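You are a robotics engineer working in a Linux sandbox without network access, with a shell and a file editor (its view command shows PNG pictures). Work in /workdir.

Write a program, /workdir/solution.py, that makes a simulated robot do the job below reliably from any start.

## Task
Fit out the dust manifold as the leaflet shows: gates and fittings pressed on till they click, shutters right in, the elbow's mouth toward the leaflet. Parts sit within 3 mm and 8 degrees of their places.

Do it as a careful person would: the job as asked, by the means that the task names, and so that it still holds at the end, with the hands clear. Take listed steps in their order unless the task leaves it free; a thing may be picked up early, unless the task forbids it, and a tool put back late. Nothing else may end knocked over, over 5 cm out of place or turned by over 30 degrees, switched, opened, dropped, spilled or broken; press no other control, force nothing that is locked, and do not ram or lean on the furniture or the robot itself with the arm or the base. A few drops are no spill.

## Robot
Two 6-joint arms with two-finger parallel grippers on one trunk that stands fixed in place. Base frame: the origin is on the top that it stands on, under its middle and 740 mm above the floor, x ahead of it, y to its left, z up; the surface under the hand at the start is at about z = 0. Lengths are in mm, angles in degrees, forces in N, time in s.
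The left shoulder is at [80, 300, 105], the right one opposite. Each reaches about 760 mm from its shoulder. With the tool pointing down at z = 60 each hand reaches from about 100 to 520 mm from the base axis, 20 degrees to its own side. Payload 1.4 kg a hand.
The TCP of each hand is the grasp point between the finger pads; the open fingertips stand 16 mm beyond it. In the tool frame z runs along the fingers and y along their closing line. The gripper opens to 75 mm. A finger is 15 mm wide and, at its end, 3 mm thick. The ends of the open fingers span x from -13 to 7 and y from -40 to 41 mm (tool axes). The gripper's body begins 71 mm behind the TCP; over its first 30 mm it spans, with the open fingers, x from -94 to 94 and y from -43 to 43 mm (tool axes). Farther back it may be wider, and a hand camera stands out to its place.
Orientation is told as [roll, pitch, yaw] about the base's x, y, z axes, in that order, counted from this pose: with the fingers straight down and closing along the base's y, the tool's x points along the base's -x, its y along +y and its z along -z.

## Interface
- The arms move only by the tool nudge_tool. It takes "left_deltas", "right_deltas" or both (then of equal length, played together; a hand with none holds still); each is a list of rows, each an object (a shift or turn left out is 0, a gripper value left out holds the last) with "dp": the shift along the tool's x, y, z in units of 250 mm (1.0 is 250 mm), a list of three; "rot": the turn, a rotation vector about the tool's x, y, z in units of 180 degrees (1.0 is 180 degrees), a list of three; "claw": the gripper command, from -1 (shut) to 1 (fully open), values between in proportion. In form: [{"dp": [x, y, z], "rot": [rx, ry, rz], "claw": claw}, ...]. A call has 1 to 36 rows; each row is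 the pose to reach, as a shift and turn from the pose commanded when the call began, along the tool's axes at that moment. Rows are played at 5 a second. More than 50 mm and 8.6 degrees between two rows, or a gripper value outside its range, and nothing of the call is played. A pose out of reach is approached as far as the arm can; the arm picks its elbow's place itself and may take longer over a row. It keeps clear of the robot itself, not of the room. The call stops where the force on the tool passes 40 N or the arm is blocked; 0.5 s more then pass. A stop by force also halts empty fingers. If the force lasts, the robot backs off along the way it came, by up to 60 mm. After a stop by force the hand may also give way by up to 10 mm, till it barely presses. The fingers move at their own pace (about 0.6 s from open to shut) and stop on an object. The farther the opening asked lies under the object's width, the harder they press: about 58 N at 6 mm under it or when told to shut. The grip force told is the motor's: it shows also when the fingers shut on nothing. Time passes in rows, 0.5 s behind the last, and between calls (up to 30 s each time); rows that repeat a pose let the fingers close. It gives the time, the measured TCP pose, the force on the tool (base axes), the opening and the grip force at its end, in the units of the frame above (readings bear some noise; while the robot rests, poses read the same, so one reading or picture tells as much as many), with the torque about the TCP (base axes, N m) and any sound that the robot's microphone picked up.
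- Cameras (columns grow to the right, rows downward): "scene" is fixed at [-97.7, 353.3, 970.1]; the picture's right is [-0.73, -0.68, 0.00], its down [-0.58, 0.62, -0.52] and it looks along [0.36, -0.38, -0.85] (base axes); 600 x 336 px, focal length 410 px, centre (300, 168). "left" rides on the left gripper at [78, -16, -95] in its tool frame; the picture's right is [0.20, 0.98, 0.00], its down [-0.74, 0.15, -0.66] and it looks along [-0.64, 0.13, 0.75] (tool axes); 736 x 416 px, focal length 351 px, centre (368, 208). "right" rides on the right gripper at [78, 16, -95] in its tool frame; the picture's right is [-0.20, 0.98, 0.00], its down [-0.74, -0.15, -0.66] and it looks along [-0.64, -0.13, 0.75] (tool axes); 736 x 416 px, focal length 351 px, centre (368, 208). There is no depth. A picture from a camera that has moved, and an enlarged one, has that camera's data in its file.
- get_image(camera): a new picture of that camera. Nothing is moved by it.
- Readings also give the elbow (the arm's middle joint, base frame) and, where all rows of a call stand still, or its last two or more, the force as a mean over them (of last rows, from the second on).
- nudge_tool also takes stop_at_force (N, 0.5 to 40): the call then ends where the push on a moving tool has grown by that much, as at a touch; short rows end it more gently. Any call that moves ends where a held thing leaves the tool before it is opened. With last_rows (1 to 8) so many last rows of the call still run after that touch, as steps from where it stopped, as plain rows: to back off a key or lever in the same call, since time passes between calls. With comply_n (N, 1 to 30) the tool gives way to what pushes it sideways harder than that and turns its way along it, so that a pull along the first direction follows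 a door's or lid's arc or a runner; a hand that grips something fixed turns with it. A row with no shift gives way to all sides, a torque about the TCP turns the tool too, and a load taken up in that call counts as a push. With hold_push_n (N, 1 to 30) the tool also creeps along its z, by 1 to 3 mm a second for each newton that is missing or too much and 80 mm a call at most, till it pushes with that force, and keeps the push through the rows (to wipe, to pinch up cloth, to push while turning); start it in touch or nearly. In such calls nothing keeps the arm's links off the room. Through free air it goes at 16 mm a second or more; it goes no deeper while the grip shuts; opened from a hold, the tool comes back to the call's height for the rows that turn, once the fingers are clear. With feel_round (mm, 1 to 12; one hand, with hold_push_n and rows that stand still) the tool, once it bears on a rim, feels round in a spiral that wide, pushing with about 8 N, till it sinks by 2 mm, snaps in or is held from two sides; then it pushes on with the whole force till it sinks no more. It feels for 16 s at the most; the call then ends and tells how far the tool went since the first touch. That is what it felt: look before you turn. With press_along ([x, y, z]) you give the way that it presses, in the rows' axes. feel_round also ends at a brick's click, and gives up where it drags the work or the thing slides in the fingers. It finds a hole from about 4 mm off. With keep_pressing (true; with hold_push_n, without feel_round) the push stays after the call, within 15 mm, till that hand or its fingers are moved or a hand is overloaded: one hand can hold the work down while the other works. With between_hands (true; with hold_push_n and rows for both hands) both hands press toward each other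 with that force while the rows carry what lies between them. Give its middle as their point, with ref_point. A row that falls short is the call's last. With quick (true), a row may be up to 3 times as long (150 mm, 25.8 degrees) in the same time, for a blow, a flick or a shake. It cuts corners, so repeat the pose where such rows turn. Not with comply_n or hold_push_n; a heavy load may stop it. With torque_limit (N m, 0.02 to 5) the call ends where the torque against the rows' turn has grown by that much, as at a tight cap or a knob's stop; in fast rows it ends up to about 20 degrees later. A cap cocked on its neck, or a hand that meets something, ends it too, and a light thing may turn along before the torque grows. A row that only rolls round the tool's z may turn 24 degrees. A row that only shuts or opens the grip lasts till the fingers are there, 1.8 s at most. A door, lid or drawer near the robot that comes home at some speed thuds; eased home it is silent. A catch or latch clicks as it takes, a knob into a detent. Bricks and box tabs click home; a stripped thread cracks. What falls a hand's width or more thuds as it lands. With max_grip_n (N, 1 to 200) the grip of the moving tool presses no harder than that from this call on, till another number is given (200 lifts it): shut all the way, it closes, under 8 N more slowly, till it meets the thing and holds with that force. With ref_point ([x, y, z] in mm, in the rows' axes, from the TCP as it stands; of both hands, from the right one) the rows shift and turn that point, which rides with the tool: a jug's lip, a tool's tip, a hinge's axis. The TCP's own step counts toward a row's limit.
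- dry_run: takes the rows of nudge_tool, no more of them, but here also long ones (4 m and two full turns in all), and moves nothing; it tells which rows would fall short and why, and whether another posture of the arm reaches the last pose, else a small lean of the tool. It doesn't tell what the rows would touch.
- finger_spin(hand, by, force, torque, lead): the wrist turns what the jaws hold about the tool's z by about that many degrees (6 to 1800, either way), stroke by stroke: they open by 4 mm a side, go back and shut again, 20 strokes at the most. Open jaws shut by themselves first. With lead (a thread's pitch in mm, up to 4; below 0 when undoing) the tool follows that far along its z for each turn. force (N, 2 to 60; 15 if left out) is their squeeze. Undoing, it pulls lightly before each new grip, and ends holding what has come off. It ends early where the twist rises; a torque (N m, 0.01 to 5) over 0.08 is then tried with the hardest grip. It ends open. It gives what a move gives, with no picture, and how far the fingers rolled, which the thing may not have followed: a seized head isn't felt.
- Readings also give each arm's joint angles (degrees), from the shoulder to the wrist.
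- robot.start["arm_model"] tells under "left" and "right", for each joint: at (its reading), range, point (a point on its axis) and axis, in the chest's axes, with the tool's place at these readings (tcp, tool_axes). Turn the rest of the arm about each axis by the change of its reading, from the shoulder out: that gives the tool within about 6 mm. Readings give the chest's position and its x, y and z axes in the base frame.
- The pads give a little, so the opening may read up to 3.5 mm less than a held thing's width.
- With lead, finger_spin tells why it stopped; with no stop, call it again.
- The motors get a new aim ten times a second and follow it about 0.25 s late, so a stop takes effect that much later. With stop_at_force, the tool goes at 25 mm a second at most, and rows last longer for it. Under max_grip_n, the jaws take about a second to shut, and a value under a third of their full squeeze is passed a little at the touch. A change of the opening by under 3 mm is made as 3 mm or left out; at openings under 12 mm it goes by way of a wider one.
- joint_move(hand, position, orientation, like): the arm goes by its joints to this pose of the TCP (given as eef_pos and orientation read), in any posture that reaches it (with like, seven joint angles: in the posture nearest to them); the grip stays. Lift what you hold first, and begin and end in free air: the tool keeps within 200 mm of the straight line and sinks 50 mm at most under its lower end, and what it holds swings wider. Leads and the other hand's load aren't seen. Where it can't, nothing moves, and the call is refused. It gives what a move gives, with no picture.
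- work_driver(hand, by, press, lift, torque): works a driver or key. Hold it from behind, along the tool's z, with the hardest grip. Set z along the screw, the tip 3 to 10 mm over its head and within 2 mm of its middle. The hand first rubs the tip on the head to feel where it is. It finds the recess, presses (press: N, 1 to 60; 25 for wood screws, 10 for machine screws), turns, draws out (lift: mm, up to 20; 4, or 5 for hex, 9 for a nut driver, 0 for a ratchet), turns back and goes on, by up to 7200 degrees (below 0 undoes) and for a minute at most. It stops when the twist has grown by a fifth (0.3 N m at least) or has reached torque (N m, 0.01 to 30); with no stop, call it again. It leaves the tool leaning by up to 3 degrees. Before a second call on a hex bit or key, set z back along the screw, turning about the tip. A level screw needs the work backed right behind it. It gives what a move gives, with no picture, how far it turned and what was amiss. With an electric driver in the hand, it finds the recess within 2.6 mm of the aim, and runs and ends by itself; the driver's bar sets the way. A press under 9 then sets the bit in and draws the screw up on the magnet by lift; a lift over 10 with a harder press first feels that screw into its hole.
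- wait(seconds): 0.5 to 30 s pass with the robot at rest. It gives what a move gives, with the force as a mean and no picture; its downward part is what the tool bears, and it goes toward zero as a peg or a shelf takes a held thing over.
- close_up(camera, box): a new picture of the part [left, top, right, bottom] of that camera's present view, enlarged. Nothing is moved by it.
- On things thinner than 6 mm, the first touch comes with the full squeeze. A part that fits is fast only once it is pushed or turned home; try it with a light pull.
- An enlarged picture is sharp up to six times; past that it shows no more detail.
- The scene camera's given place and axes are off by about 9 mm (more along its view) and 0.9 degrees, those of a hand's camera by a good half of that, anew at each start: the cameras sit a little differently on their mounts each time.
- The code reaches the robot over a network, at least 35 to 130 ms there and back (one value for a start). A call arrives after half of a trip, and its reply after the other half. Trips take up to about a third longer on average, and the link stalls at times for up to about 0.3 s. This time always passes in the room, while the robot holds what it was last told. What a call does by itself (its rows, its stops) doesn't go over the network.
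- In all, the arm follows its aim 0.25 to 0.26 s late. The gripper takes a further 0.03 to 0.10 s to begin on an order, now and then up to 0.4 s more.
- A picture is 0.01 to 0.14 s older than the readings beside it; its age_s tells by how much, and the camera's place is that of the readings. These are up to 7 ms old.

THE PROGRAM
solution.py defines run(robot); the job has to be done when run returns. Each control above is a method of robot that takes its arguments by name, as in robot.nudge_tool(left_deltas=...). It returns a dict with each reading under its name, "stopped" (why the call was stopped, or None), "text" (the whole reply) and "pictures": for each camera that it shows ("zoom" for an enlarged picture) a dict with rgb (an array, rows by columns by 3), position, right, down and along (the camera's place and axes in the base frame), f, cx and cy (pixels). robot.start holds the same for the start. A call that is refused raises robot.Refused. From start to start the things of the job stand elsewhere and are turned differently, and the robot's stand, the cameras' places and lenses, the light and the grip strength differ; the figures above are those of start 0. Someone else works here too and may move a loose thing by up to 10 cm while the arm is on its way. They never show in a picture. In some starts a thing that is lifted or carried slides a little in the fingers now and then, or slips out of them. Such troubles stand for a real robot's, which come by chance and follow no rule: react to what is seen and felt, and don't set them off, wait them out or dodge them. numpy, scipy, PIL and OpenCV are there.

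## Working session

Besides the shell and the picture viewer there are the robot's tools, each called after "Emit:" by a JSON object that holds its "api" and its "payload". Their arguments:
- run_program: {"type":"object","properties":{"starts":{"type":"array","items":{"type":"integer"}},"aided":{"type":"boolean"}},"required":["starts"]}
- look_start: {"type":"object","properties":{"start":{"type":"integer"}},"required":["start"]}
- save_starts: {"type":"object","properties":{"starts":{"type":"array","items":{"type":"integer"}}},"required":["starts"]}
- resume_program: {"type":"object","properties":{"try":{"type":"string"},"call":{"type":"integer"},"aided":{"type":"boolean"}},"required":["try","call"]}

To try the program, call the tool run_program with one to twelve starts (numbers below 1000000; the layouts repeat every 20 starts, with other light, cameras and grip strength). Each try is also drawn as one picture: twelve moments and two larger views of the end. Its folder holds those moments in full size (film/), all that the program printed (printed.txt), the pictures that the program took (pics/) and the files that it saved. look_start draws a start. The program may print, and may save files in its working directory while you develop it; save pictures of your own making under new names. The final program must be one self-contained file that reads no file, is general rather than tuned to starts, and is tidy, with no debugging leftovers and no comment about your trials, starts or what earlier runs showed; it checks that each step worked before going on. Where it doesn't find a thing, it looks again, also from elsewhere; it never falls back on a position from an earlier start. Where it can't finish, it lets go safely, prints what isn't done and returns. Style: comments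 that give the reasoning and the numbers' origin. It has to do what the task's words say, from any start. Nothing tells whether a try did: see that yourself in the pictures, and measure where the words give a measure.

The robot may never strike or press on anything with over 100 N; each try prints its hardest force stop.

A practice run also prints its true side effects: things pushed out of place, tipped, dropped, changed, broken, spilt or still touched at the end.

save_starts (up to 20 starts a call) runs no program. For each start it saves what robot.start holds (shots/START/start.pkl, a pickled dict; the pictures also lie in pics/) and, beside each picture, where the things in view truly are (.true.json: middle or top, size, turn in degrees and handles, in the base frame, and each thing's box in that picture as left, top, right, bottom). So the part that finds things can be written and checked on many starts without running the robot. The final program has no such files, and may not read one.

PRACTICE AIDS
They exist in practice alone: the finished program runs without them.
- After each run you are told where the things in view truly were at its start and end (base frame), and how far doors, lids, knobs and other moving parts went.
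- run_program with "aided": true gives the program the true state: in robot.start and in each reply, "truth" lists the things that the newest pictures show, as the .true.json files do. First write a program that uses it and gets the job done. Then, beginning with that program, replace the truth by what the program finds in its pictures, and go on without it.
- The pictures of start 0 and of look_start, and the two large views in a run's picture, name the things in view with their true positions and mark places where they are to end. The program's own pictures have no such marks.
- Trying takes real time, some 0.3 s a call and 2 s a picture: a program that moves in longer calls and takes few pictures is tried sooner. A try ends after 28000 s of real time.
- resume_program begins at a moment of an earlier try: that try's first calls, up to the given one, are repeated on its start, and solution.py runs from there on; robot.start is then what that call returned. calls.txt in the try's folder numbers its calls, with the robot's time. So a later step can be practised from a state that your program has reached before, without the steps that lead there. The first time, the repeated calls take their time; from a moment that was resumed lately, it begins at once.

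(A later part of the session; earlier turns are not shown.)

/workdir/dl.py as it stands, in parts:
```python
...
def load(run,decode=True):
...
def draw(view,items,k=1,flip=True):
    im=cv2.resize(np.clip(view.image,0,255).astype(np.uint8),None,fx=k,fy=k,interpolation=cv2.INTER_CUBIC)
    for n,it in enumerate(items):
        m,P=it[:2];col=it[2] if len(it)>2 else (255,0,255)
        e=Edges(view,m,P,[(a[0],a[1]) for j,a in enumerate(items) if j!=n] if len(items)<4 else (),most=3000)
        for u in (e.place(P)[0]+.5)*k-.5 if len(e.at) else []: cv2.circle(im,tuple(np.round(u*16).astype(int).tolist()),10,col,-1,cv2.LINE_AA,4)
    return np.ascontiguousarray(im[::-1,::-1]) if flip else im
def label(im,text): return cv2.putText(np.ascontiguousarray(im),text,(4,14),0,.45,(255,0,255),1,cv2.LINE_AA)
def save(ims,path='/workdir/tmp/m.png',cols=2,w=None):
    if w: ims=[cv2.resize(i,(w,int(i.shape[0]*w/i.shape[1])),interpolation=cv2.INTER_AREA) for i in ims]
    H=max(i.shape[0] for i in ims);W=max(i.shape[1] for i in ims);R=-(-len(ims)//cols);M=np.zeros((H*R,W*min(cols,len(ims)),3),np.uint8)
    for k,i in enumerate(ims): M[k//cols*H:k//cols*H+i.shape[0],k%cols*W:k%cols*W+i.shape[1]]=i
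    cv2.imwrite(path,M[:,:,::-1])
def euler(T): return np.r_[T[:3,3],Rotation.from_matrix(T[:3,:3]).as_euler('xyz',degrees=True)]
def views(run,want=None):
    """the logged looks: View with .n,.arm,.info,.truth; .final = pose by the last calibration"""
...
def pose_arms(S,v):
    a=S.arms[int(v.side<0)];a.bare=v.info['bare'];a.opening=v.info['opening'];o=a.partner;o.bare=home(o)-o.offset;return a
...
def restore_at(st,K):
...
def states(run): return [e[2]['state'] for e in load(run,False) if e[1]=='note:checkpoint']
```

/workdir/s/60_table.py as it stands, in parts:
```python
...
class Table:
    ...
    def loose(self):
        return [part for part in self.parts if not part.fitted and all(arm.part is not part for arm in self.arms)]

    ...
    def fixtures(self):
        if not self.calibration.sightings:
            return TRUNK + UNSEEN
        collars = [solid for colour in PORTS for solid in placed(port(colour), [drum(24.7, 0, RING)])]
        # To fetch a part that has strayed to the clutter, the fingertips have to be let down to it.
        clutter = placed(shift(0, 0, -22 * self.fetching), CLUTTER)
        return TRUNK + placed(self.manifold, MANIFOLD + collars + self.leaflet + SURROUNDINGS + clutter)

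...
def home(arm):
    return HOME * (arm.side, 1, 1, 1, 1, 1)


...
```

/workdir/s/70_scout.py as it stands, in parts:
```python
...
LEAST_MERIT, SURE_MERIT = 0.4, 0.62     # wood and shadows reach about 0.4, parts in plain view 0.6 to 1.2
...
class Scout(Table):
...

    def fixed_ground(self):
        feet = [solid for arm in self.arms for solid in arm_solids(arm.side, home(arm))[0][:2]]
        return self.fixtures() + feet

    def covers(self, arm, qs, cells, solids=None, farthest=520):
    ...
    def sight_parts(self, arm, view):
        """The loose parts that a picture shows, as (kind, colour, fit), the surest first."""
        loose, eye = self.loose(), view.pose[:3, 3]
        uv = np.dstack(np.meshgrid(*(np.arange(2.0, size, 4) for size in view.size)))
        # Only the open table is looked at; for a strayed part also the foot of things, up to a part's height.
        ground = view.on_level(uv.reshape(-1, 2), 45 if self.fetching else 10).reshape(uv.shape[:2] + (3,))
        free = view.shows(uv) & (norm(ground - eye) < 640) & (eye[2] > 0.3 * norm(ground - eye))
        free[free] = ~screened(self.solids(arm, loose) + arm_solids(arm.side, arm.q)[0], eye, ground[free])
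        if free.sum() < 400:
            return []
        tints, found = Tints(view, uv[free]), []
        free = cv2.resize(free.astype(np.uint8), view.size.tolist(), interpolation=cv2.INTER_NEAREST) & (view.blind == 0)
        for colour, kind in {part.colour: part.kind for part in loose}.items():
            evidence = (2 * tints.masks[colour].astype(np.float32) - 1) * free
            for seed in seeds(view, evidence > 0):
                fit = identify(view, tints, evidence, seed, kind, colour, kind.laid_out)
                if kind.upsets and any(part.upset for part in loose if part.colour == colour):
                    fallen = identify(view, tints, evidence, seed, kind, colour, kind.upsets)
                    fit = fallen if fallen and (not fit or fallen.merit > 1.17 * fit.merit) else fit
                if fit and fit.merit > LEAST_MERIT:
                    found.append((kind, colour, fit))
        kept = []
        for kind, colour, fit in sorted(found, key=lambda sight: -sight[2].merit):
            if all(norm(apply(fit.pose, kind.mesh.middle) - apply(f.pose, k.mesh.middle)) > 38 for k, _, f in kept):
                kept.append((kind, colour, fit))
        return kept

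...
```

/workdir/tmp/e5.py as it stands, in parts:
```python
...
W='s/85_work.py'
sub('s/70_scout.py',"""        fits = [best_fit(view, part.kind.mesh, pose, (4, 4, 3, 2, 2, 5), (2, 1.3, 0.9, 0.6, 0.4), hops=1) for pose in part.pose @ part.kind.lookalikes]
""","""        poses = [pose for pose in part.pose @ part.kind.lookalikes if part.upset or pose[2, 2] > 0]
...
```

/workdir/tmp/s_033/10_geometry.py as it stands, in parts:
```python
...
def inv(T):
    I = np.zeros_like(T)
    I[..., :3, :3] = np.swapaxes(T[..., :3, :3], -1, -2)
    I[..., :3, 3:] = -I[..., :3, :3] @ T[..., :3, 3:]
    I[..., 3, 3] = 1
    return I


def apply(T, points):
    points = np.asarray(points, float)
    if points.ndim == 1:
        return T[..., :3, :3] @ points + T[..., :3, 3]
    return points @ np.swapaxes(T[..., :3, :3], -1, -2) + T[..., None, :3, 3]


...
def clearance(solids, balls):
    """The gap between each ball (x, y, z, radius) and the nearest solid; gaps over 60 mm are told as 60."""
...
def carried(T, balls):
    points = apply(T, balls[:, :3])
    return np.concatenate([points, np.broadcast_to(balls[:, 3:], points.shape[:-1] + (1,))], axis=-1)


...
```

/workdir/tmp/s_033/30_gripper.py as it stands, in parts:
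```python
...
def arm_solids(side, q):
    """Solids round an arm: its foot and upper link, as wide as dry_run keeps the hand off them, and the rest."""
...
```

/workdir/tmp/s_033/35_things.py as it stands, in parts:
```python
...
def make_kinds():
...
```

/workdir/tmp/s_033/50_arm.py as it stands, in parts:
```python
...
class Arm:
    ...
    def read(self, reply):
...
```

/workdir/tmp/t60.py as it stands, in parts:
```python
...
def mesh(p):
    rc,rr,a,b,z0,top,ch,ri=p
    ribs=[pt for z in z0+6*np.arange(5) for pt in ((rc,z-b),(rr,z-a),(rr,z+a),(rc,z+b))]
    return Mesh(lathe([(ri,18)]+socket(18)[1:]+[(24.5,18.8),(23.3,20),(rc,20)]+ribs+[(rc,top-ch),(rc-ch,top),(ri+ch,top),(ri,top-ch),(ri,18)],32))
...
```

```bash
cd /workdir && cat s/50_arm.py; cat dl.py
```

```text
# ---------------------------------------------------------------------------------------------
# Driving one arm. Its joints are soft and sticky, and its readings are off by some degrees.

class Setback(Exception):
    """A step didn't come off; the job is taken up again from what can be seen."""


class Hopeless(Exception):
    """The job cannot go on."""


STIFFNESS = np.radians([80, 80, 80, 10, 10, 10]) * 1000     # N mm per degree, from pressing on the table
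GIVE = np.array([0.35, 0.06, 0.05, 0.07, 0.1, 0.1])         # how much of a joint's lag hides in its gears
LEAST_RUN = np.array([0.4, 0.7, 0.9, 0.9, 0.9, 0.9])        # degrees; about two jumps of a sticking joint
SHUT = 2.0                                                  # empty fingers hide least of the picture like this
EMPTY = 6.0                                                 # fingers shut further than this hold nothing
GENTLE, FIRM = 12, 200                                      # N; the pads would flick a part that slips from a firm grip far off
LEVER = np.array([7.5, 7.5, 6.0, 4.2, 2.9, 1.0])            # mm at the fingertips per degree, roughly


class Arm:
    """Joint angles q are the true ones: the readings, corrected by the offsets that the cameras find."""

    def __init__(self, robot, name):
        self.robot, self.name, self.side = robot, name, 1 if name == 'left' else -1
        self.offset = np.zeros(6)
        self.friction = np.array([0.45, 1.45, 1.1, 0.9, 0.85, 0.8])     # degrees by which a moving joint lags
        self.sag = np.array([0, -0.3, -0.1, 0, 0, 0])                   # and by which it hangs off its command
        self.aim, self.adrift = None, True                              # the commanded angles; whether they're only guessed
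        self.part = self.grip = None                                    # what it holds, and its pose in the tool
        self.way_out = None                                             # a shift that frees it from a seat
        self.sounds, self.heard_pop_at = '', None
        self.partner = None
        self.read(robot.start)
        picture = robot.start['pictures'][name]
        axes = np.c_[picture['right'], picture['down'], picture['along']]
        camera = shift(*picture['position']) @ twist(np.r_[0, 0, 0, rotvec(axes)], np.zeros(3))
        self.mount, self.lens = inv(self.tool) @ camera, View(picture, camera)

    def read(self, reply):
        # The joints are read to a tenth of a degree; the tool's pose is finer in place, and is blended in.
        a, side = reply[self.name + '_joint angles'], self.side
        read = np.array([-side * a[0], a[1], a[3], a[4], side * (a[5] - 90), side * a[6]])
        roll, pitch, yaw = reply[self.name + '_orientation']
        tool, noise = shift(*reply[self.name + '_eef_pos']) @ rz(yaw) @ ry(pitch) @ rx(roll) @ DOWN, np.repeat([3, 1.3], 3)
        J = jacobian(side, read, tool[:3, 3]) / noise[:, None]
        read += np.linalg.solve(J.T @ J + np.eye(6), J.T @ (between(tool_pose(side, read), tool) / noise))
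        self.lag = np.zeros(6) if self.aim is None else self.aim - read
        self.bare = read - GIVE * np.r_[np.clip(self.lag[0], -0.6, 0.6), self.lag[1:]]
        self.opening, self.force = reply[self.name + '_grip_width'], np.array(reply[self.name + '_wrist_force'])

    def note(self, reply):
        """Take in the reply to a move. After a stop the robot takes the measured poses for the commands, of both arms."""
        self.read(reply)
        for arm in (self, self.partner) if 'now the measured one' in str(reply['stopped']) else ():
            arm.aim = None
            arm.read(reply)
            arm.aim, arm.adrift = arm.bare, True
        self.sounds += str(reply.get('heard', ''))
        if 'pop' in str(reply.get('heard')):
            self.heard_pop_at = self.tool[:3, 3]

    @property
    def q(self):
        return self.bare + self.offset

    @property
    def tool(self):
        return tool_pose(self.side, self.q)

    def margin(self, q):
        """How many degrees the tightest joint has left; negative out of range or out of reach."""
        read = q - self.offset
        lift, bend, pitch = np.moveaxis(np.radians(np.cumsum(read[..., 1:4], axis=-1)), -1, 0)
        # The wrist has to stay ahead of the shoulder's upright axis; 8 mm count as a degree.
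        ahead = (20 + 264 * np.sin(lift) + 245 * np.sin(bend) - 60 * np.cos(bend) + 74 * np.sin(pitch) - 70) / 8
        return np.nan_to_num(np.minimum(np.minimum(read - LOWEST, HIGHEST - read).min(-1), ahead), nan=-99)

    def anchor(self, q):
        """Go by joint_move. Rows count from the commanded pose, and only this call makes that pose known."""
        aim = np.clip(q - self.offset, LOWEST + 1.5, HIGHEST - 1.5)
        T, side = tool_pose(self.side, aim), self.side
        angles = Rotation.from_matrix((T @ DOWN)[:3, :3]).as_euler('xyz', degrees=True)
        like = np.array([-side * aim[0], aim[1], 0, aim[2], aim[3], 90 + side * aim[4], side * aim[5]])
        try:
            reply = self.robot.joint_move(hand=self.name, position=T[:3, 3].tolist(), orientation=angles.tolist(), like=like.tolist())
        except self.robot.Refused:
            return False
        self.aim, self.adrift = None if reply['stopped'] else aim, bool(reply['stopped'])
        self.note(reply)
        return not self.adrift

    def shove(self, step):
        """Shift the hand by this vector from wherever it is commanded to be."""
        count = int(norm(step) / 15) + 1
        rows = [{'dp': (step @ self.tool[:3, :3] / 250 * k / count).tolist()} for k in range(1, count + 1)]
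        self.aim, self.adrift = None, True
        self.note(self.robot.nudge_tool(**{self.name + '_deltas': rows + rows[-1:]}))

    def wake(self, q):
        """Rise from the starting pose, go to q, and find the camera's mount against two backgrounds."""
        mounts = [self.find_mount()]
        for _ in range(3):
            self.shove(35 * UP)
            if self.anchor(q):
                break
        else:
            raise Hopeless(f'the {self.name} arm does not get to its waiting place')
        self.mount = max(mounts + [self.find_mount()], key=lambda found: found[1])[0]
        self.set_opening(SHUT)

    def play(self, aims, opening=None, **options):
        """Send commanded joint angles as rows."""
        aims = np.clip(aims, LOWEST + 0.5, HIGHEST - 0.5)
        while len(aims):
            steps = inv(tool_pose(self.side, self.aim)) @ tool_pose(self.side, aims[:36])
            # Near half a turn a rotation vector flips over, so each call stays well short of that.
            count = max(1, np.argmax(np.r_[norm(rotvec(steps)), 999] > 120))
            rows = [{'dp': (T[:3, 3] / 250).tolist(), 'rot': (rotvec(T) / 180).tolist()} for T in steps[:count]]
            if opening is not None:
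                rows = [dict(row, claw=float(np.clip(opening / 37.5 - 1, -1, 1))) for row in rows]
            try:
                reply = self.robot.nudge_tool(**{self.name + '_deltas': rows}, **options)
            except self.robot.Refused as refusal:
                raise Setback(f'a move of the {self.name} arm was refused: {refusal}')
            trouble = reply['stopped'] or next((key for key in reply if 'out of reach' in key), None)
            self.aim, aims = None if trouble else aims[count - 1], aims[count:]
            self.adrift |= bool(trouble)
            self.note(reply)
            if trouble and (self.aim is None or len(aims) or 'blocked' not in trouble):
                raise Setback(f'the {self.name} arm was stopped: {trouble}')

    def set_opening(self, opening):
        self.play([self.aim] * 5, opening, max_grip_n=FIRM)

    def squeeze(self, force):
        self.play([self.aim] * 8, 0, max_grip_n=force)

    def leads(self, path, pace):
        """Commands for going through these joint angles, each joint led by as much as friction holds it back."""
        aims, way = [], np.zeros(6)
        for start, end in zip([self.q] + list(path[:-1]), path):
            way = np.where(np.abs(end - start) * LEVER > 0.15, np.sign(end - start), way)
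            # The shoulder's friction grows with its load, that is with the reach.
            reach = norm(links(self.side, end)[3][:2, 3] - (60, 300 * self.side))
            lead = self.sag + way * self.friction * (1, reach / 400, 1, 1, 1, 1) - self.offset
            aims += [np.where(way != 0, q + lead, self.aim) for q in spaced(self.side, start, end, pace, pace / 4.3)[1:]]
        return aims, way

    def sweep(self, aims, pace=48):
        """Send the commands in rows of at most pace mm, and let the arm come to rest."""
        rows = [row for start, end in zip([self.aim] + aims[:-1], aims) for row in spaced(self.side, start, end, pace, 8.4)[1:]]
        self.play(rows + rows[-1:] * 2)

    def follow(self, path, pace=30, learn=True):
        before, (aims, way) = self.q, self.leads(path, pace)
        self.sweep(aims)
        if learn:
            # A joint that was sent a fair way shows by its miss how much lead it needs in this posture.
            miss = np.clip(path[-1] - self.q, -1, 1) * ((path[-1] - before) * way > 0.6 * LEAST_RUN)
            self.sag = np.clip(self.sag + 0.55 * miss, -1.5, 1.5)
            self.friction = np.clip(self.friction + 0.22 * miss * way, 0.2, 2.6)

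    def press(self, T, force, sway=0.0):
        """Go to T and lead the command so far beyond it that the fingertips would push with this force there.

        With sway, circle so many mm round T all the while: that works a tip down a chamfer on which it sticks.
        """
        path = self.line(T, 6)
        if sway:
            ring = circle(sway, 0, 4)[:, :2] @ np.linalg.svd(force[None])[2][1:]
            path = np.r_[path, joint_angles(self.side, shift(*np.r_[ring, ring, ring[:1]].T) @ T), path[-1:]]
        aims = self.leads(path, 9)[0]
        beyond = np.degrees(jacobian(self.side, path[-1], apply(T, (0, 0, 8)))[:3].T @ force) / STIFFNESS
        self.sweep([aim + beyond for aim in aims] if sway else aims + [aims[-1] + beyond], pace=12)

    def relax(self):
        """Take the command back to where the arm is, so that it neither pushes nor jumps when the fingers open."""
        self.sweep([self.bare], pace=15)

    def line(self, T, step=12):
        """Joint angles along the straight way to the tool pose T."""
        start = self.tool
        change = between(start, T)
        count = int(max(norm(change[:3]) / step, norm(change[3:]) / 4)) + 1
        path = joint_angles(self.side, np.array([twist(change * k / count, start[:3, 3]) @ start for k in range(1, count + 1)]))
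        if self.margin(path).min() < -1:
            raise Setback(f'the {self.name} arm cannot reach along a straight line')
        return path

    def glide(self, T, pace=12, learn=True):
        self.follow(self.line(T, pace), pace + 5, learn)

    def run_up(self, T, back, beyond=0):
        """Come slowly at T from so far back (a vector), and go on by so many mm.

        A joint that only inches sticks and then jumps, but one that has had a run ends within a
        tenth of a degree or two. So each joint is given a run, though the way is then not quite straight.
        """
        onward = np.linspace(0, beyond, int(beyond / 2) + 1)
        start, *path = joint_angles(self.side, shift(*np.r_[[back], -np.outer(onward, unit(back))].T) @ T)
        if self.margin(np.array([start] + path)).min() < -1:
            raise Setback(f'the {self.name} arm cannot reach along a straight line')
        way = np.sign(path[0] - start + 0.2 * np.sign(self.lag))
        start = path[0] - way * np.maximum(np.abs(path[0] - start), LEAST_RUN)
        self.follow([start], learn=False)
        self.follow(list(np.linspace(start, path[0], 8)[1:]) + path[1:], learn=not beyond)

    def settle(self, T, back, tolerance, point=(0, 0, 8), tries=4):
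        """Run up to T till a point on the tool is within so many mm of its place, or twice that along the way. Gives the miss."""
        for _ in range(tries):
            self.run_up(T, back)
            miss = between(self.tool, T, point)[:3]
            dbg('   run', between(self.tool, T, point), 'lag', self.lag)
            if norm(miss - 0.5 * (miss @ unit(back)) * unit(back)) < tolerance:
                break
        return norm(miss)

    def look(self, at=None, reach=0):
        """A new picture; with a point and a reach (mm) round it, an enlarged one of that much."""
        camera = self.tool @ self.mount
        if at is None:
            picture = self.robot.get_image(camera=self.name)['pictures'][self.name]
        else:
            c = apply(inv(camera), at)
            half = np.minimum(self.lens.f * reach / max(c[2], 50) * np.array([1.5, 0.85]), self.lens.size / 2)
            centre = np.clip(self.lens.pixels(c), half, self.lens.size - half)
            corners = np.round(np.r_[centre - half, centre + half]).astype(int).tolist()
            picture = self.robot.close_up(camera=self.name, box=corners)['pictures']['zoom']
        view = View(picture, camera)
        view.blank(gripper_skins(self.side, self.opening), self.tool)
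        return view

    def lens_now(self):
        """A view without a new picture, to tell which pixels the gripper and its load leave free."""
        self.lens.pose, self.lens.blind[:] = self.mount, 0
        load = [] if self.part is None else [moved(self.grip, self.part.kind.mesh.skin)]
        self.lens.blank(gripper_skins(self.side, self.opening) + load, np.eye(4))
        return self.lens

    def find_mount(self):
        """The camera sits up to a centimetre off its given place; the open fingers show where it is."""
        view = View(self.robot.get_image(camera=self.name)['pictures'][self.name], self.mount)
        mesh, pose = Mesh(*finger_skins(self.side, self.opening), piece=1.6), np.eye(4)
        prior, eye = np.diag([8.0, 8, 8, 0.35, 0.35, 0.35]) ** 2, self.mount[:3, 3]
        for spread in (7, 6, 5, 4, 3, 3, 2, 2, 1.5, 1, 1, 0.7, 0.5, 0.4):
            edges = Edges(view, mesh, pose, most=900)
            offset, weight, width = edges.match(pose, spread, darker=True)
            use = edges.outline & (edges.at[:, 2] > -55)
            J = edges.rates(pose, eye)
            weighted = J.T * (use * weight / width ** 2 / 3)
            pull = np.linalg.solve(prior, between(pose, np.eye(4), eye))
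            pose = twist(np.linalg.solve(weighted @ J + np.linalg.inv(prior), weighted @ offset + pull), eye) @ pose
        return inv(pose) @ self.mount, weight[use].mean()


def spaced(side, start, end, mm, degrees=7.0):
    """Joint angles evenly from start to end, so close that the tool goes at most so far between two."""
    count = 1
    while True:
        path = np.linspace(start, end, count + 1)
        T = tool_pose(side, path)
        steps = inv(T[:-1]) @ T[1:]
        excess = max(norm(steps[:, :3, 3]).max() / mm, norm(rotvec(steps)).max() / degrees)
        if excess <= 1:
            return path
        count = max(count + 1, int(count * excess))


class Calibration:
    """Finds both arms' joint offsets and the manifold's place from all the pictures that showed it.

    The manifold is screwed to the level table, so each picture of it measures the camera's pose.
    """

    def __init__(self, arms):
        self.arms, self.mounts, self.sightings = arms, None, []
        self.values = np.zeros(21)          # each arm: six offsets and its camera's tilt; the manifold: x, y, yaw
        self.doubt = np.r_[[2.5, 2, 2, 3, 3, 3, 0.25, 0.25, 0.25] * 2, 1e4, 1e4, 1e3]

    @property
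    def manifold(self):
        return shift(self.values[18], self.values[19], 0) @ rz(self.values[20])

    def count(self, arm):
        return sum(self.arms[s[0]] is arm for s in self.sightings)

    def add(self, arm, fit):
        if not self.sightings:
            self.mounts = [each.mount for each in self.arms]
            self.values[18:] = fit.pose[0, 3], fit.pose[1, 3], heading(fit.pose[:3, 0])
        noise = 3 * np.linalg.inv(fit.firmness + 1e-3 * np.eye(6))
        self.sightings.append((self.arms.index(arm), arm.bare, inv(fit.view.pose) @ fit.pose, noise))
        for softness in (1e4, 200, 25, 25):
            self.improve(softness)
        for k, each in enumerate(self.arms):
            each.offset, each.mount = self.values[9 * k:9 * k + 6].copy(), self.mount(k)

    def mount(self, k):
        return twist(np.r_[0, 0, 0, self.values[9 * k + 6:9 * k + 9]], np.zeros(3)) @ self.mounts[k]

    def improve(self, softness):
        A, b = np.diag(self.doubt ** -2), -self.values / self.doubt ** 2
        for k, bare, seen, noise in self.sightings:
            side, q = self.arms[k].side, bare + self.values[9 * k:9 * k + 6]
            tool = tool_pose(side, q)
            pose = tool @ self.mount(k) @ seen
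            point, miss = apply(pose, (0, 0, DECK)), between(pose, self.manifold, (0, 0, DECK))
            J = np.zeros((6, 21))
            J[:, 9 * k:9 * k + 6] = by_joint = jacobian(side, q, point)
            J[:, 9 * k + 6:9 * k + 9] = np.r_[np.radians(np.cross(tool[:3, :3].T, point - tool[:3, 3])).T, tool[:3, :3]]
            J[[0, 1, 5], [18, 19, 20]] = -1
            # Play and flex leave about a tenth of a degree in each joint; sightings far off count for less.
            weight = np.linalg.inv(noise + 0.1 ** 2 * by_joint @ by_joint.T)
            weight /= 1 + miss @ weight @ miss / softness
            A, b = A + J.T @ weight @ J, b + J.T @ weight @ miss
        self.values += np.linalg.solve(A, b)


# development: load the library and helpers
import glob,pickle,time,os,sys,json
for f in sorted(glob.glob('/workdir/s/*.py')): exec(compile(open(f).read(),f,'exec'))
np.set_printoptions(precision=2,suppress=True,linewidth=170)
def load(run,decode=True):
    f=(glob.glob(f'/workdir/runs/{run}/log.pkl') or sorted(glob.glob(f'/workdir/runs/{run}*/log.pkl')))[0];out=[]
    with open(f,'rb') as h:
        while True:
            try: e=pickle.load(h)
            except EOFError: break
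            if decode:
              for p in e[3].get('pictures',{}).values(): p['rgb']=cv2.imdecode(np.frombuffer(p['rgb'],np.uint8),1)
            out.append(e)
    return out
def draw(view,items,k=1,flip=True):
    im=cv2.resize(np.clip(view.image,0,255).astype(np.uint8),None,fx=k,fy=k,interpolation=cv2.INTER_CUBIC)
    for n,it in enumerate(items):
        m,P=it[:2];col=it[2] if len(it)>2 else (255,0,255)
        e=Edges(view,m,P,[(a[0],a[1]) for j,a in enumerate(items) if j!=n] if len(items)<4 else (),most=3000)
        for u in (e.place(P)[0]+.5)*k-.5 if len(e.at) else []: cv2.circle(im,tuple(np.round(u*16).astype(int).tolist()),10,col,-1,cv2.LINE_AA,4)
    return np.ascontiguousarray(im[::-1,::-1]) if flip else im
def label(im,text): return cv2.putText(np.ascontiguousarray(im),text,(4,14),0,.45,(255,0,255),1,cv2.LINE_AA)
def save(ims,path='/workdir/tmp/m.png',cols=2,w=None):
    if w: ims=[cv2.resize(i,(w,int(i.shape[0]*w/i.shape[1])),interpolation=cv2.INTER_AREA) for i in ims]
    H=max(i.shape[0] for i in ims);W=max(i.shape[1] for i in ims);R=-(-len(ims)//cols);M=np.zeros((H*R,W*min(cols,len(ims)),3),np.uint8)
    for k,i in enumerate(ims): M[k//cols*H:k//cols*H+i.shape[0],k%cols*W:k%cols*W+i.shape[1]]=i
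    cv2.imwrite(path,M[:,:,::-1])
def euler(T): return np.r_[T[:3,3],Rotation.from_matrix(T[:3,:3]).as_euler('xyz',degrees=True)]
def views(run,want=None):
    """the logged looks: View with .n,.arm,.info,.truth; .final = pose by the last calibration"""
    L=load(run,False);out=[];cal=([e[2] for e in L if e[1]=='note:calib'] or [None])[-1];phase='cal'
    for n,name,kw,r in L:
        if 'pictures' in r and name in('get_image','close_up'): pic=r['pictures'].get('zoom') or r['pictures'][kw['camera']];truth=r.get('truth')
        if name=='note:search': phase='search'
        if name=="note:look" and (want is None or n in want):
            pic=dict(pic,rgb=cv2.imdecode(np.frombuffer(pic["rgb"],np.uint8),1))
            v=View(pic,kw['camera']);side=1 if kw['arm']=='left' else -1;v.blank(gripper_skins(side,kw['opening']),kw['tool'])
            v.n,v.arm,v.info,v.truth,v.side,v.phase,v.rgb=n,kw['arm'],kw,truth,side,phase,pic['rgb'];v.manifold=cal and cal['manifold'];out.append(v)
    return out
def calviews(run):
    """views with the pose given by the run's last calibration"""
    L=load(run,False);cal=[e[2] for e in L if e[1]=='note:calib'][-1];V=views(run);things={}
    for e in L:
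        for t in e[3].get('truth',[]): things[(t['name'],tuple(t['centre']))]=t
    for v in V:
        k=int(v.side<0);x=cal['values'][9*k:9*k+9]
        v.pose=tool_pose(v.side,v.info['bare']+x[:6])@twist(np.r_[0,0,0,x[6:]],np.zeros(3))@cal['mounts'][k];v.things=list(things.values())
    return V
def kind_of(name):
    for key,k,c in (('shutter','shutter','steel'),('gate','gate',name.split()[0]),('elbow','elbow','black'),('reducer','reducer','grey'),('cuff','cuff','orange'),('blanking','cap','white')):
        if key in name: return k,c
    return None,None
def silhouette(v,mesh,P):
    m=np.zeros(v.blind.shape,np.uint8)
    for tri in np.round(v.pixels(mesh.facing(inv(v.pose)@P))*8).astype(np.int32): cv2.fillConvexPoly(m,tri,1,8,3)
    return m
class FakeArm(Arm):
    def __init__(s,side): s.side=side;s.name='left' if side>0 else 'right';s.offset=np.zeros(6);s.part=s.grip=s.mount=None;s.opening=2.;s.bare=home(s)
def all_parts(K): return sum(make_stages(K),[])
def fake_scout(run,K):
    L=load(run,False);cal=[e[2] for e in L if e[1]=='note:calib'][-1];V=calviews(run)
    arms=[FakeArm(1),FakeArm(-1)]
    for k,a in enumerate(arms): a.mount=cal['mounts'][k];a.offset=cal['values'][9*k:9*k+6];a.lens=View(dict(f=V[0].f,cx=368,cy=208,rgb=np.zeros((416,736,3),np.uint8)),np.eye(4))
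    S=Planner(arms,all_parts(K));S.calibration.values=cal['values'];S.calibration.sightings=[(0,)]*5+[(1,)]*5
    class F: pass
    fits=[]
    for v in V:
        if v.phase=='cal': f=F();f.view=v;f.pose=v.manifold;fits.append(f)
    S.leaflet=placed(find_leaflet(fits[:10]),LEAFLET)
    return S,V
def pose_arms(S,v):
    a=S.arms[int(v.side<0)];a.bare=v.info['bare'];a.opening=v.info['opening'];o=a.partner;o.bare=home(o)-o.offset;return a
def restore(run,label=None,K=None):
    st=[e[2]['state'] for e in load(run,False) if e[1]=='note:checkpoint' and (label is None or e[2]['label']==label)][-1]
    K=K or make_kinds();arms=[FakeArm(1),FakeArm(-1)];S=Worker(arms,all_parts(K))
    for a,s in zip(arms,st['arms']):
        vars(a).update(s);a.part=None if s['held'] is None else S.parts[s['held']];a.lens=View(dict(f=s['f'],cx=368,cy=208,rgb=np.zeros((416,736,3),np.uint8)),np.eye(4))
    for p,s in zip(S.parts,st['parts']):
        vars(p).update(s)
        vars(p).pop("port",None)
        if p.move: m=Move.__new__(Move);vars(m).update(p.move,part=p,arm=arms[p.move['arm']]);p.move=m
    S.calibration.values,S.calibration.mounts,S.calibration.sightings,S.leaflet=st['values'],st['mounts'],st['sightings'],st['leaflet'];S.random.bit_generator.state=st['random']
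    return S
def dbg(*a): pass
def show(*a): pass
def restore_at(st,K):
    arms=[FakeArm(1),FakeArm(-1)];S=Worker(arms,all_parts(K))
    for a,s in zip(arms,st['arms']):
        vars(a).update(s);a.part=None if s['held'] is None else S.parts[s['held']];a.lens=View(dict(f=s['f'],cx=368,cy=208,rgb=np.zeros((416,736,3),np.uint8)),np.eye(4))
    for p,s in zip(S.parts,st['parts']):
        vars(p).update(s)
        if p.move: m=Move.__new__(Move);vars(m).update(p.move,part=p,arm=arms[p.move['arm']]);p.move=m
    S.calibration.values,S.calibration.mounts,S.calibration.sightings,S.leaflet=st['values'],st['mounts'],st['sightings'],st['leaflet'];S.random.bit_generator.state=st['random']
    return S
def states(run): return [e[2]['state'] for e in load(run,False) if e[1]=='note:checkpoint']
```

```bash
cd /workdir && export OMP_NUM_THREADS=1 OPENBLAS_NUM_THREADS=1 && cat > tmp/t116.py <<'E'
exec(open('/workdir/dl.py').read())
run=sys.argv[1];S=restore_at([s for s in states(run) if s["n"]<=int(sys.argv[2])][-1],make_kinds())
print([(str(p),p.pose is None) for p in S.loose()], euler(S.manifold))
for p in S.loose(): p.upset=p.strayed=True;p.pose=None
ns=[e[0] for e in load(run,False) if e[1]=='note:look' and int(sys.argv[2])<e[0]][:int(sys.argv[3])]
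ims=[]
for v in views(run,set(ns)):
    a=pose_arms(S,v);t0=time.time();F=S.sight_parts(a,v)
    for k,c,f in F:
        m=apply(f.pose,k.mesh.middle)
        print(v.n,c,k.name,round(f.merit,2),m.round(),apply(inv(S.manifold),m).round(),'clear',clearance(S.fixed_ground(),np.r_[m,0][None]).round(), clearance(S.fixed_ground(),carried(f.pose,k.balls)).min().round())
        ims.append(label(draw(v,[(k.mesh,f.pose)]),str(v.n)))
save(ims[:9],cols=3,w=600)
E
timeout 550 python3 tmp/t116.py 033_start76 751 70
```

```text
[('grey reducer', True)] [ 494.63 -224.09    0.      0.      0.      3.68]
791 grey reducer 0.47 [  94. -399.   22.] [-411. -148.   22.] clear [-6.] -22.0
802 grey reducer 0.43 [ 814. -600.   21.] [ 295. -395.   21.] clear [25.] -9.0
837 grey reducer 0.42 [ 813. -600.   22.] [ 294. -395.   22.] clear [26.] -9.0
900 grey reducer 0.42 [ 810. -597.   22.] [ 291. -392.   22.] clear [29.] -6.0
938 grey reducer 0.41 [ 816. -598.   23.] [ 297. -394.   23.] clear [23.] -12.0
955 grey reducer 0.53 [ 815. -598.   21.] [ 296. -394.   21.] clear [24.] -10.0
961 grey reducer 0.46 [ 812. -598.   21.] [ 293. -393.   21.] clear [27.] -8.0
964 grey reducer 0.47 [ 814. -597.   21.] [ 295. -392.   21.] clear [25.] -10.0
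1012 grey reducer 0.45 [ 812. -598.   22.] [ 293. -393.   22.] clear [27.] -8.0
```

```bash
cd /workdir && cmp solution.py tmp/solution_034.py && echo same; ls -la tmp/m.png
```

```text
same
-rw-r--r-- 1 agent agent 2195675 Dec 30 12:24 tmp/m.png
```

View /workdir/tmp/m.png

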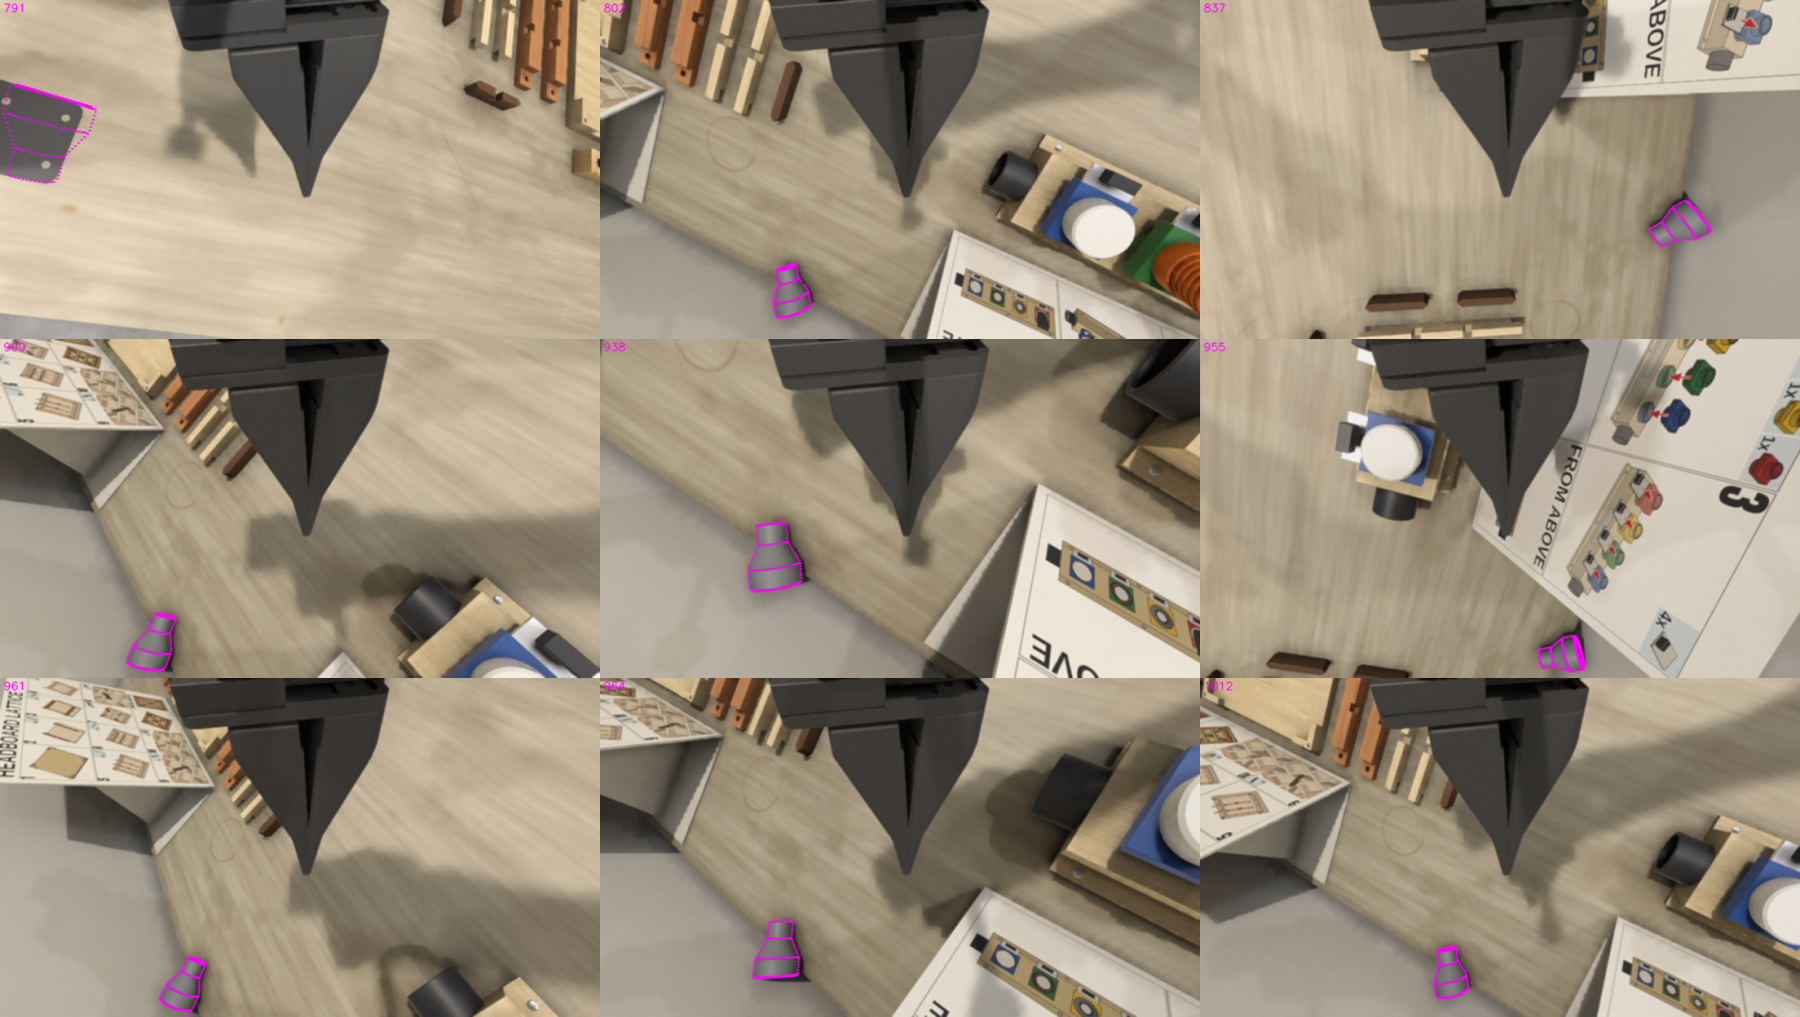

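```bash
cd /workdir && python3 - <<'E'
p='s/70_scout.py';t=open(p).read()
t=t.replace('''    def fixed_ground(self):
        feet = [solid for arm in self.arms for solid in arm_solids(arm.side, home(arm))[0][:2]]
        return self.fixtures() + feet
''','''    def feet(self):
        return [solid for arm in self.arms for solid in arm_solids(arm.side, home(arm))[0][:2]]

    def fixed_ground(self):
        return self.fixtures() + self.feet()
''')
t=t.replace('''                if fit and fit.merit > LEAST_MERIT:
                    found.append((kind, colour, fit))
''','''                # The arms' grey feet can pass for a part.
                if fit and fit.merit > LEAST_MERIT and clearance(self.feet(), np.r_[apply(fit.pose, kind.mesh.middle), 0][None])[0] > 0:
                    found.append((kind, colour, fit))
''')
open(p,'w').write(t)
E
cat d/dev.py | head -90; grep -n "def arm_solids" -A22 s/*.py; ls runs | tail -30; ls runs/034_start105 runs/034_start105/film; cat runs/034_start105/printed.txt
```

```text
import pickle as _pickle, time as _time
np.set_printoptions(precision=2, suppress=True, linewidth=170)
class Rec:
    def __init__(s, robot):
        s._r = robot; s.start = robot.start; s.Refused = robot.Refused; s.n = 0; s.truth = robot.start.get('truth'); s.t = 0
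        s.f = open('log.pkl', 'wb'); s.put('start', {}, robot.start)
    def put(s, name, kw, r):
        r = dict(r); r.pop('text', None) if name != 'dry_run' and not r.get('stopped') else None
        if 'pictures' in r:
            r['pictures'] = {c: dict(p, rgb=cv2.imencode('.png', p['rgb'])[1].tobytes()) for c, p in r['pictures'].items()}
        _pickle.dump((s.n, name, kw, r), s.f); s.f.flush()
    def note(s, tag, **kw):
        _pickle.dump((s.n, 'note:' + tag, kw, {}), s.f); s.f.flush()
    def __getattr__(s, name):
        fn = getattr(s._r, name)
        def call(**kw):
            s.n += 1
            r = fn(**kw); s.put(name, kw, r)
            s.truth = r.get('truth', s.truth); s.t = r.get('time_s', s.t)
            for k, v in r.items():
                if ('heard' in k and v != 'snap'): print(f'  [{s.n}] {k}: {v}')
            return r
        return call
_dbg = open('debug.txt', 'w')
def dbg(*a): print(*a, file=_dbg, flush=True)
def euler(T): return np.r_[T[:3, 3], Rotation.from_matrix(T[:3, :3]).as_euler('xyz', degrees=True)]
_look = Arm.look
def _look2(self, at=None, reach=0):
    v = _look(self, at, reach); v.n = self.robot.n
    self.robot.note('look', arm=self.name, camera=v.pose, tool=self.tool, opening=self.opening, bare=self.bare, offset=self.offset, grip=self.grip, part=str(self.part))
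    return v
Arm.look = _look2
_add = Calibration.add
def _add2(self, arm, fit):
    before = between(fit.pose, self.manifold, (0, 0, DECK)) if self.sightings else 0
    _add(self, arm, fit)
    P = arm.tool @ arm.mount @ inv(fit.view.pose) @ fit.pose
    dbg(f'[{arm.robot.n}] sight {arm.name} {fit.score:.2f} q', np.round(arm.q), 'miss', before, '->', between(P, self.manifold, (0, 0, DECK)))
    arm.robot.note('calib', values=self.values.copy(), mounts=self.mounts, manifold=self.manifold)
Calibration.add = _add2
_play = Arm.play
def _play2(self, aims, opening=None, **o):
    q0 = self.bare
    try: _play(self, aims, opening, **o)
    finally:
        self.robot.note('play', arm=self.name, aim=np.array(aims[-1]), lag=self.lag, bare=self.bare, q0=q0, rows=len(aims), force=self.force)
        if np.abs(self.lag).max() > 3 and self.part is None: dbg(f'  [{self.robot.n}] big lag', self.lag, 'at', self.aim)
Arm.play = _play2
def state_of(S):
    return dict(n=S.arms[0].robot.n, values=S.calibration.values.copy(), mounts=S.calibration.mounts, sightings=list(S.calibration.sightings), leaflet=S.leaflet,
                arms=[{k: _pickle.loads(_pickle.dumps(v)) for k, v in vars(a).items() if k not in ('robot', 'part', 'lens', 'partner')} | dict(held=a.part and S.parts.index(a.part), f=a.lens.f) for a in S.arms],
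                parts=[{k: v for k, v in vars(p).items() if k not in ('kind', 'move')} | dict(move=p.move and dict(vars(p.move), part=None, arm=S.arms.index(p.move.arm))) for p in S.parts], random=S.random.bit_generator.state)
def checkpoint(S, tag):
    dbg(f'[{S.arms[0].robot.n}] checkpoint', tag)
    S.arms[0].robot.note('checkpoint', label=tag, state=state_of(S))
def show(view, tag, items):
    _robot.note('show', view=view.n, label=tag, poses=[(getattr(m, 'name', None), P) for m, P in items], camera=view.pose)
def named(W):
    for p in W.parts: p.kind.mesh.name = p.kind.name
    W.collar.name, W.mesh.name = 'collar', 'manifold'
def resumed(robot, blob):
    import base64, zlib
    st = _pickle.loads(zlib.decompress(base64.b64decode(blob))); robot.n = st['n']; arms = []
    stages = make_stages(make_kinds()); parts = sum(stages, [])
    for s in st['arms']:
        a = Arm.__new__(Arm); a.heard_pop_at = None; vars(a).update(s); a.robot = robot; a.adrift = True; a.part = None if s['held'] is None else parts[s['held']]
        a.lens = View(dict(f=s['f'], cx=368, cy=208, rgb=np.zeros((416, 736, 3), np.uint8)), np.eye(4)); arms.append(a)
    W = Worker(arms, parts)
    for p, s in zip(parts, st['parts']):
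        vars(p).update(s)
        p.doubts = s.get('doubts', 0)
        if 'upset' not in s: p.upset = p.last_place is not None
        if p.move: m = Move.__new__(Move); vars(m).update(p.move, part=p, arm=arms[p.move['arm']]); p.move = m
    W.calibration.values, W.calibration.mounts, W.calibration.sightings, W.leaflet = st['values'], st['mounts'], st['sightings'], st['leaflet']
    W.random.bit_generator.state = st['random']
    vars(W).update(st.get('extra', {}))
    return W, stages
s/30_gripper.py:56:def arm_solids(side, q):
s/30_gripper.py-57-    """Solids round an arm: its foot and upper link, as wide as dry_run keeps the hand off them, and the rest."""
s/30_gripper.py-58-    _, upper, fore, wrist, _, _, tool = links(side, q)
s/30_gripper.py-59-    near = placed(shift(60, 300 * side, 0), [drum(50, 0, 140), box(-35, 40, -110, 110, 0, 66)])
s/30_gripper.py-60-    near += placed(upper, [drum(48, -45, 300)])
s/30_gripper.py-61-    far = placed(fore, [box(-35, 280, -45, 45, -35, 100)]) + placed(wrist, [box(-40, 105, -45, 45, -115, 35)])
s/30_gripper.py-62-    return near, far + placed(tool, [box(-100, 20, -62, 62, -205, 16), box(20, 105, -40, 40, -125, -85)])
s/30_gripper.py-63-
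s/30_gripper.py-64-
031_start57
031_start62
031_start64
031_start66
031_start76
031_start79
031_start96
032_start64
033_start13
033_start15
033_start36
033_start48
033_start49
033_start51
033_start52
033_start54
033_start60
033_start61
033_start66
033_start76
034_start100
034_start101
034_start102
034_start103
034_start104
034_start105
034_start106
034_start107
034_start108
034_start109
runs/034_start105:
calls.txt
film
film.png
pics
printed.txt
solution.py

runs/034_start105/film:
00_0s.png
01_114s.png
02_253s.png
03_615s.png
04_943s.png
05_1432s.png
06_1954s.png
07_2810s.png
08_3283s.png
09_4039s.png
10_4717s.png
11_5704s.png
Setback: the right arm was stopped: stopped in row 6 (right hand): the held thing left the tool; the commanded pose is now the measured one.
Setback: the left arm was stopped: stopped in row 5 (left hand): the held thing left the tool; the commanded pose is now the measured one.
Setback: the left arm was stopped: stopped in row 5 (left hand): the held thing left the tool; the commanded pose is now the measured one.
Setback: the black elbow is not found.
Setback: the black elbow is not found.
Setback: the black elbow is not found.
Setback: the black elbow is not found.
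Setback: the black elbow is not found.
Setback: the black elbow is not found.
Setback: the black elbow is not found.
Setback: the black elbow is not found.
Setback: the black elbow is not found.
Setback: the black elbow is not found.
Setback: the black elbow is not found.
Setback: the black elbow is not found.
Setback: the black elbow is not found.
Setback: the black elbow is not found.
Setback: the black elbow is not found.
Setback: the black elbow is not found.
Setback: the black elbow is not found.
Setback: the black elbow is not found.
Setback: the black elbow is not found.
Setback: the black elbow is not found.
Setback: the black elbow is not found.
Setback: the black elbow is not found.
Setback: the black elbow is not found.
Setback: the black elbow is not found.
Setback: the black elbow is not found.
Setback: the black elbow is not found.
Setback: the black elbow is not found.
Setback: the black elbow is not found.
Giving up: there were too many setbacks.
Not done: 1 black elbow not fitted; the shutter at the red port was not seen to be right in; the shutter at the yellow port was not seen to be right in; the shutter at the green port was not seen to be right in; the shutter at the blue port was not seen to be right in.
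```

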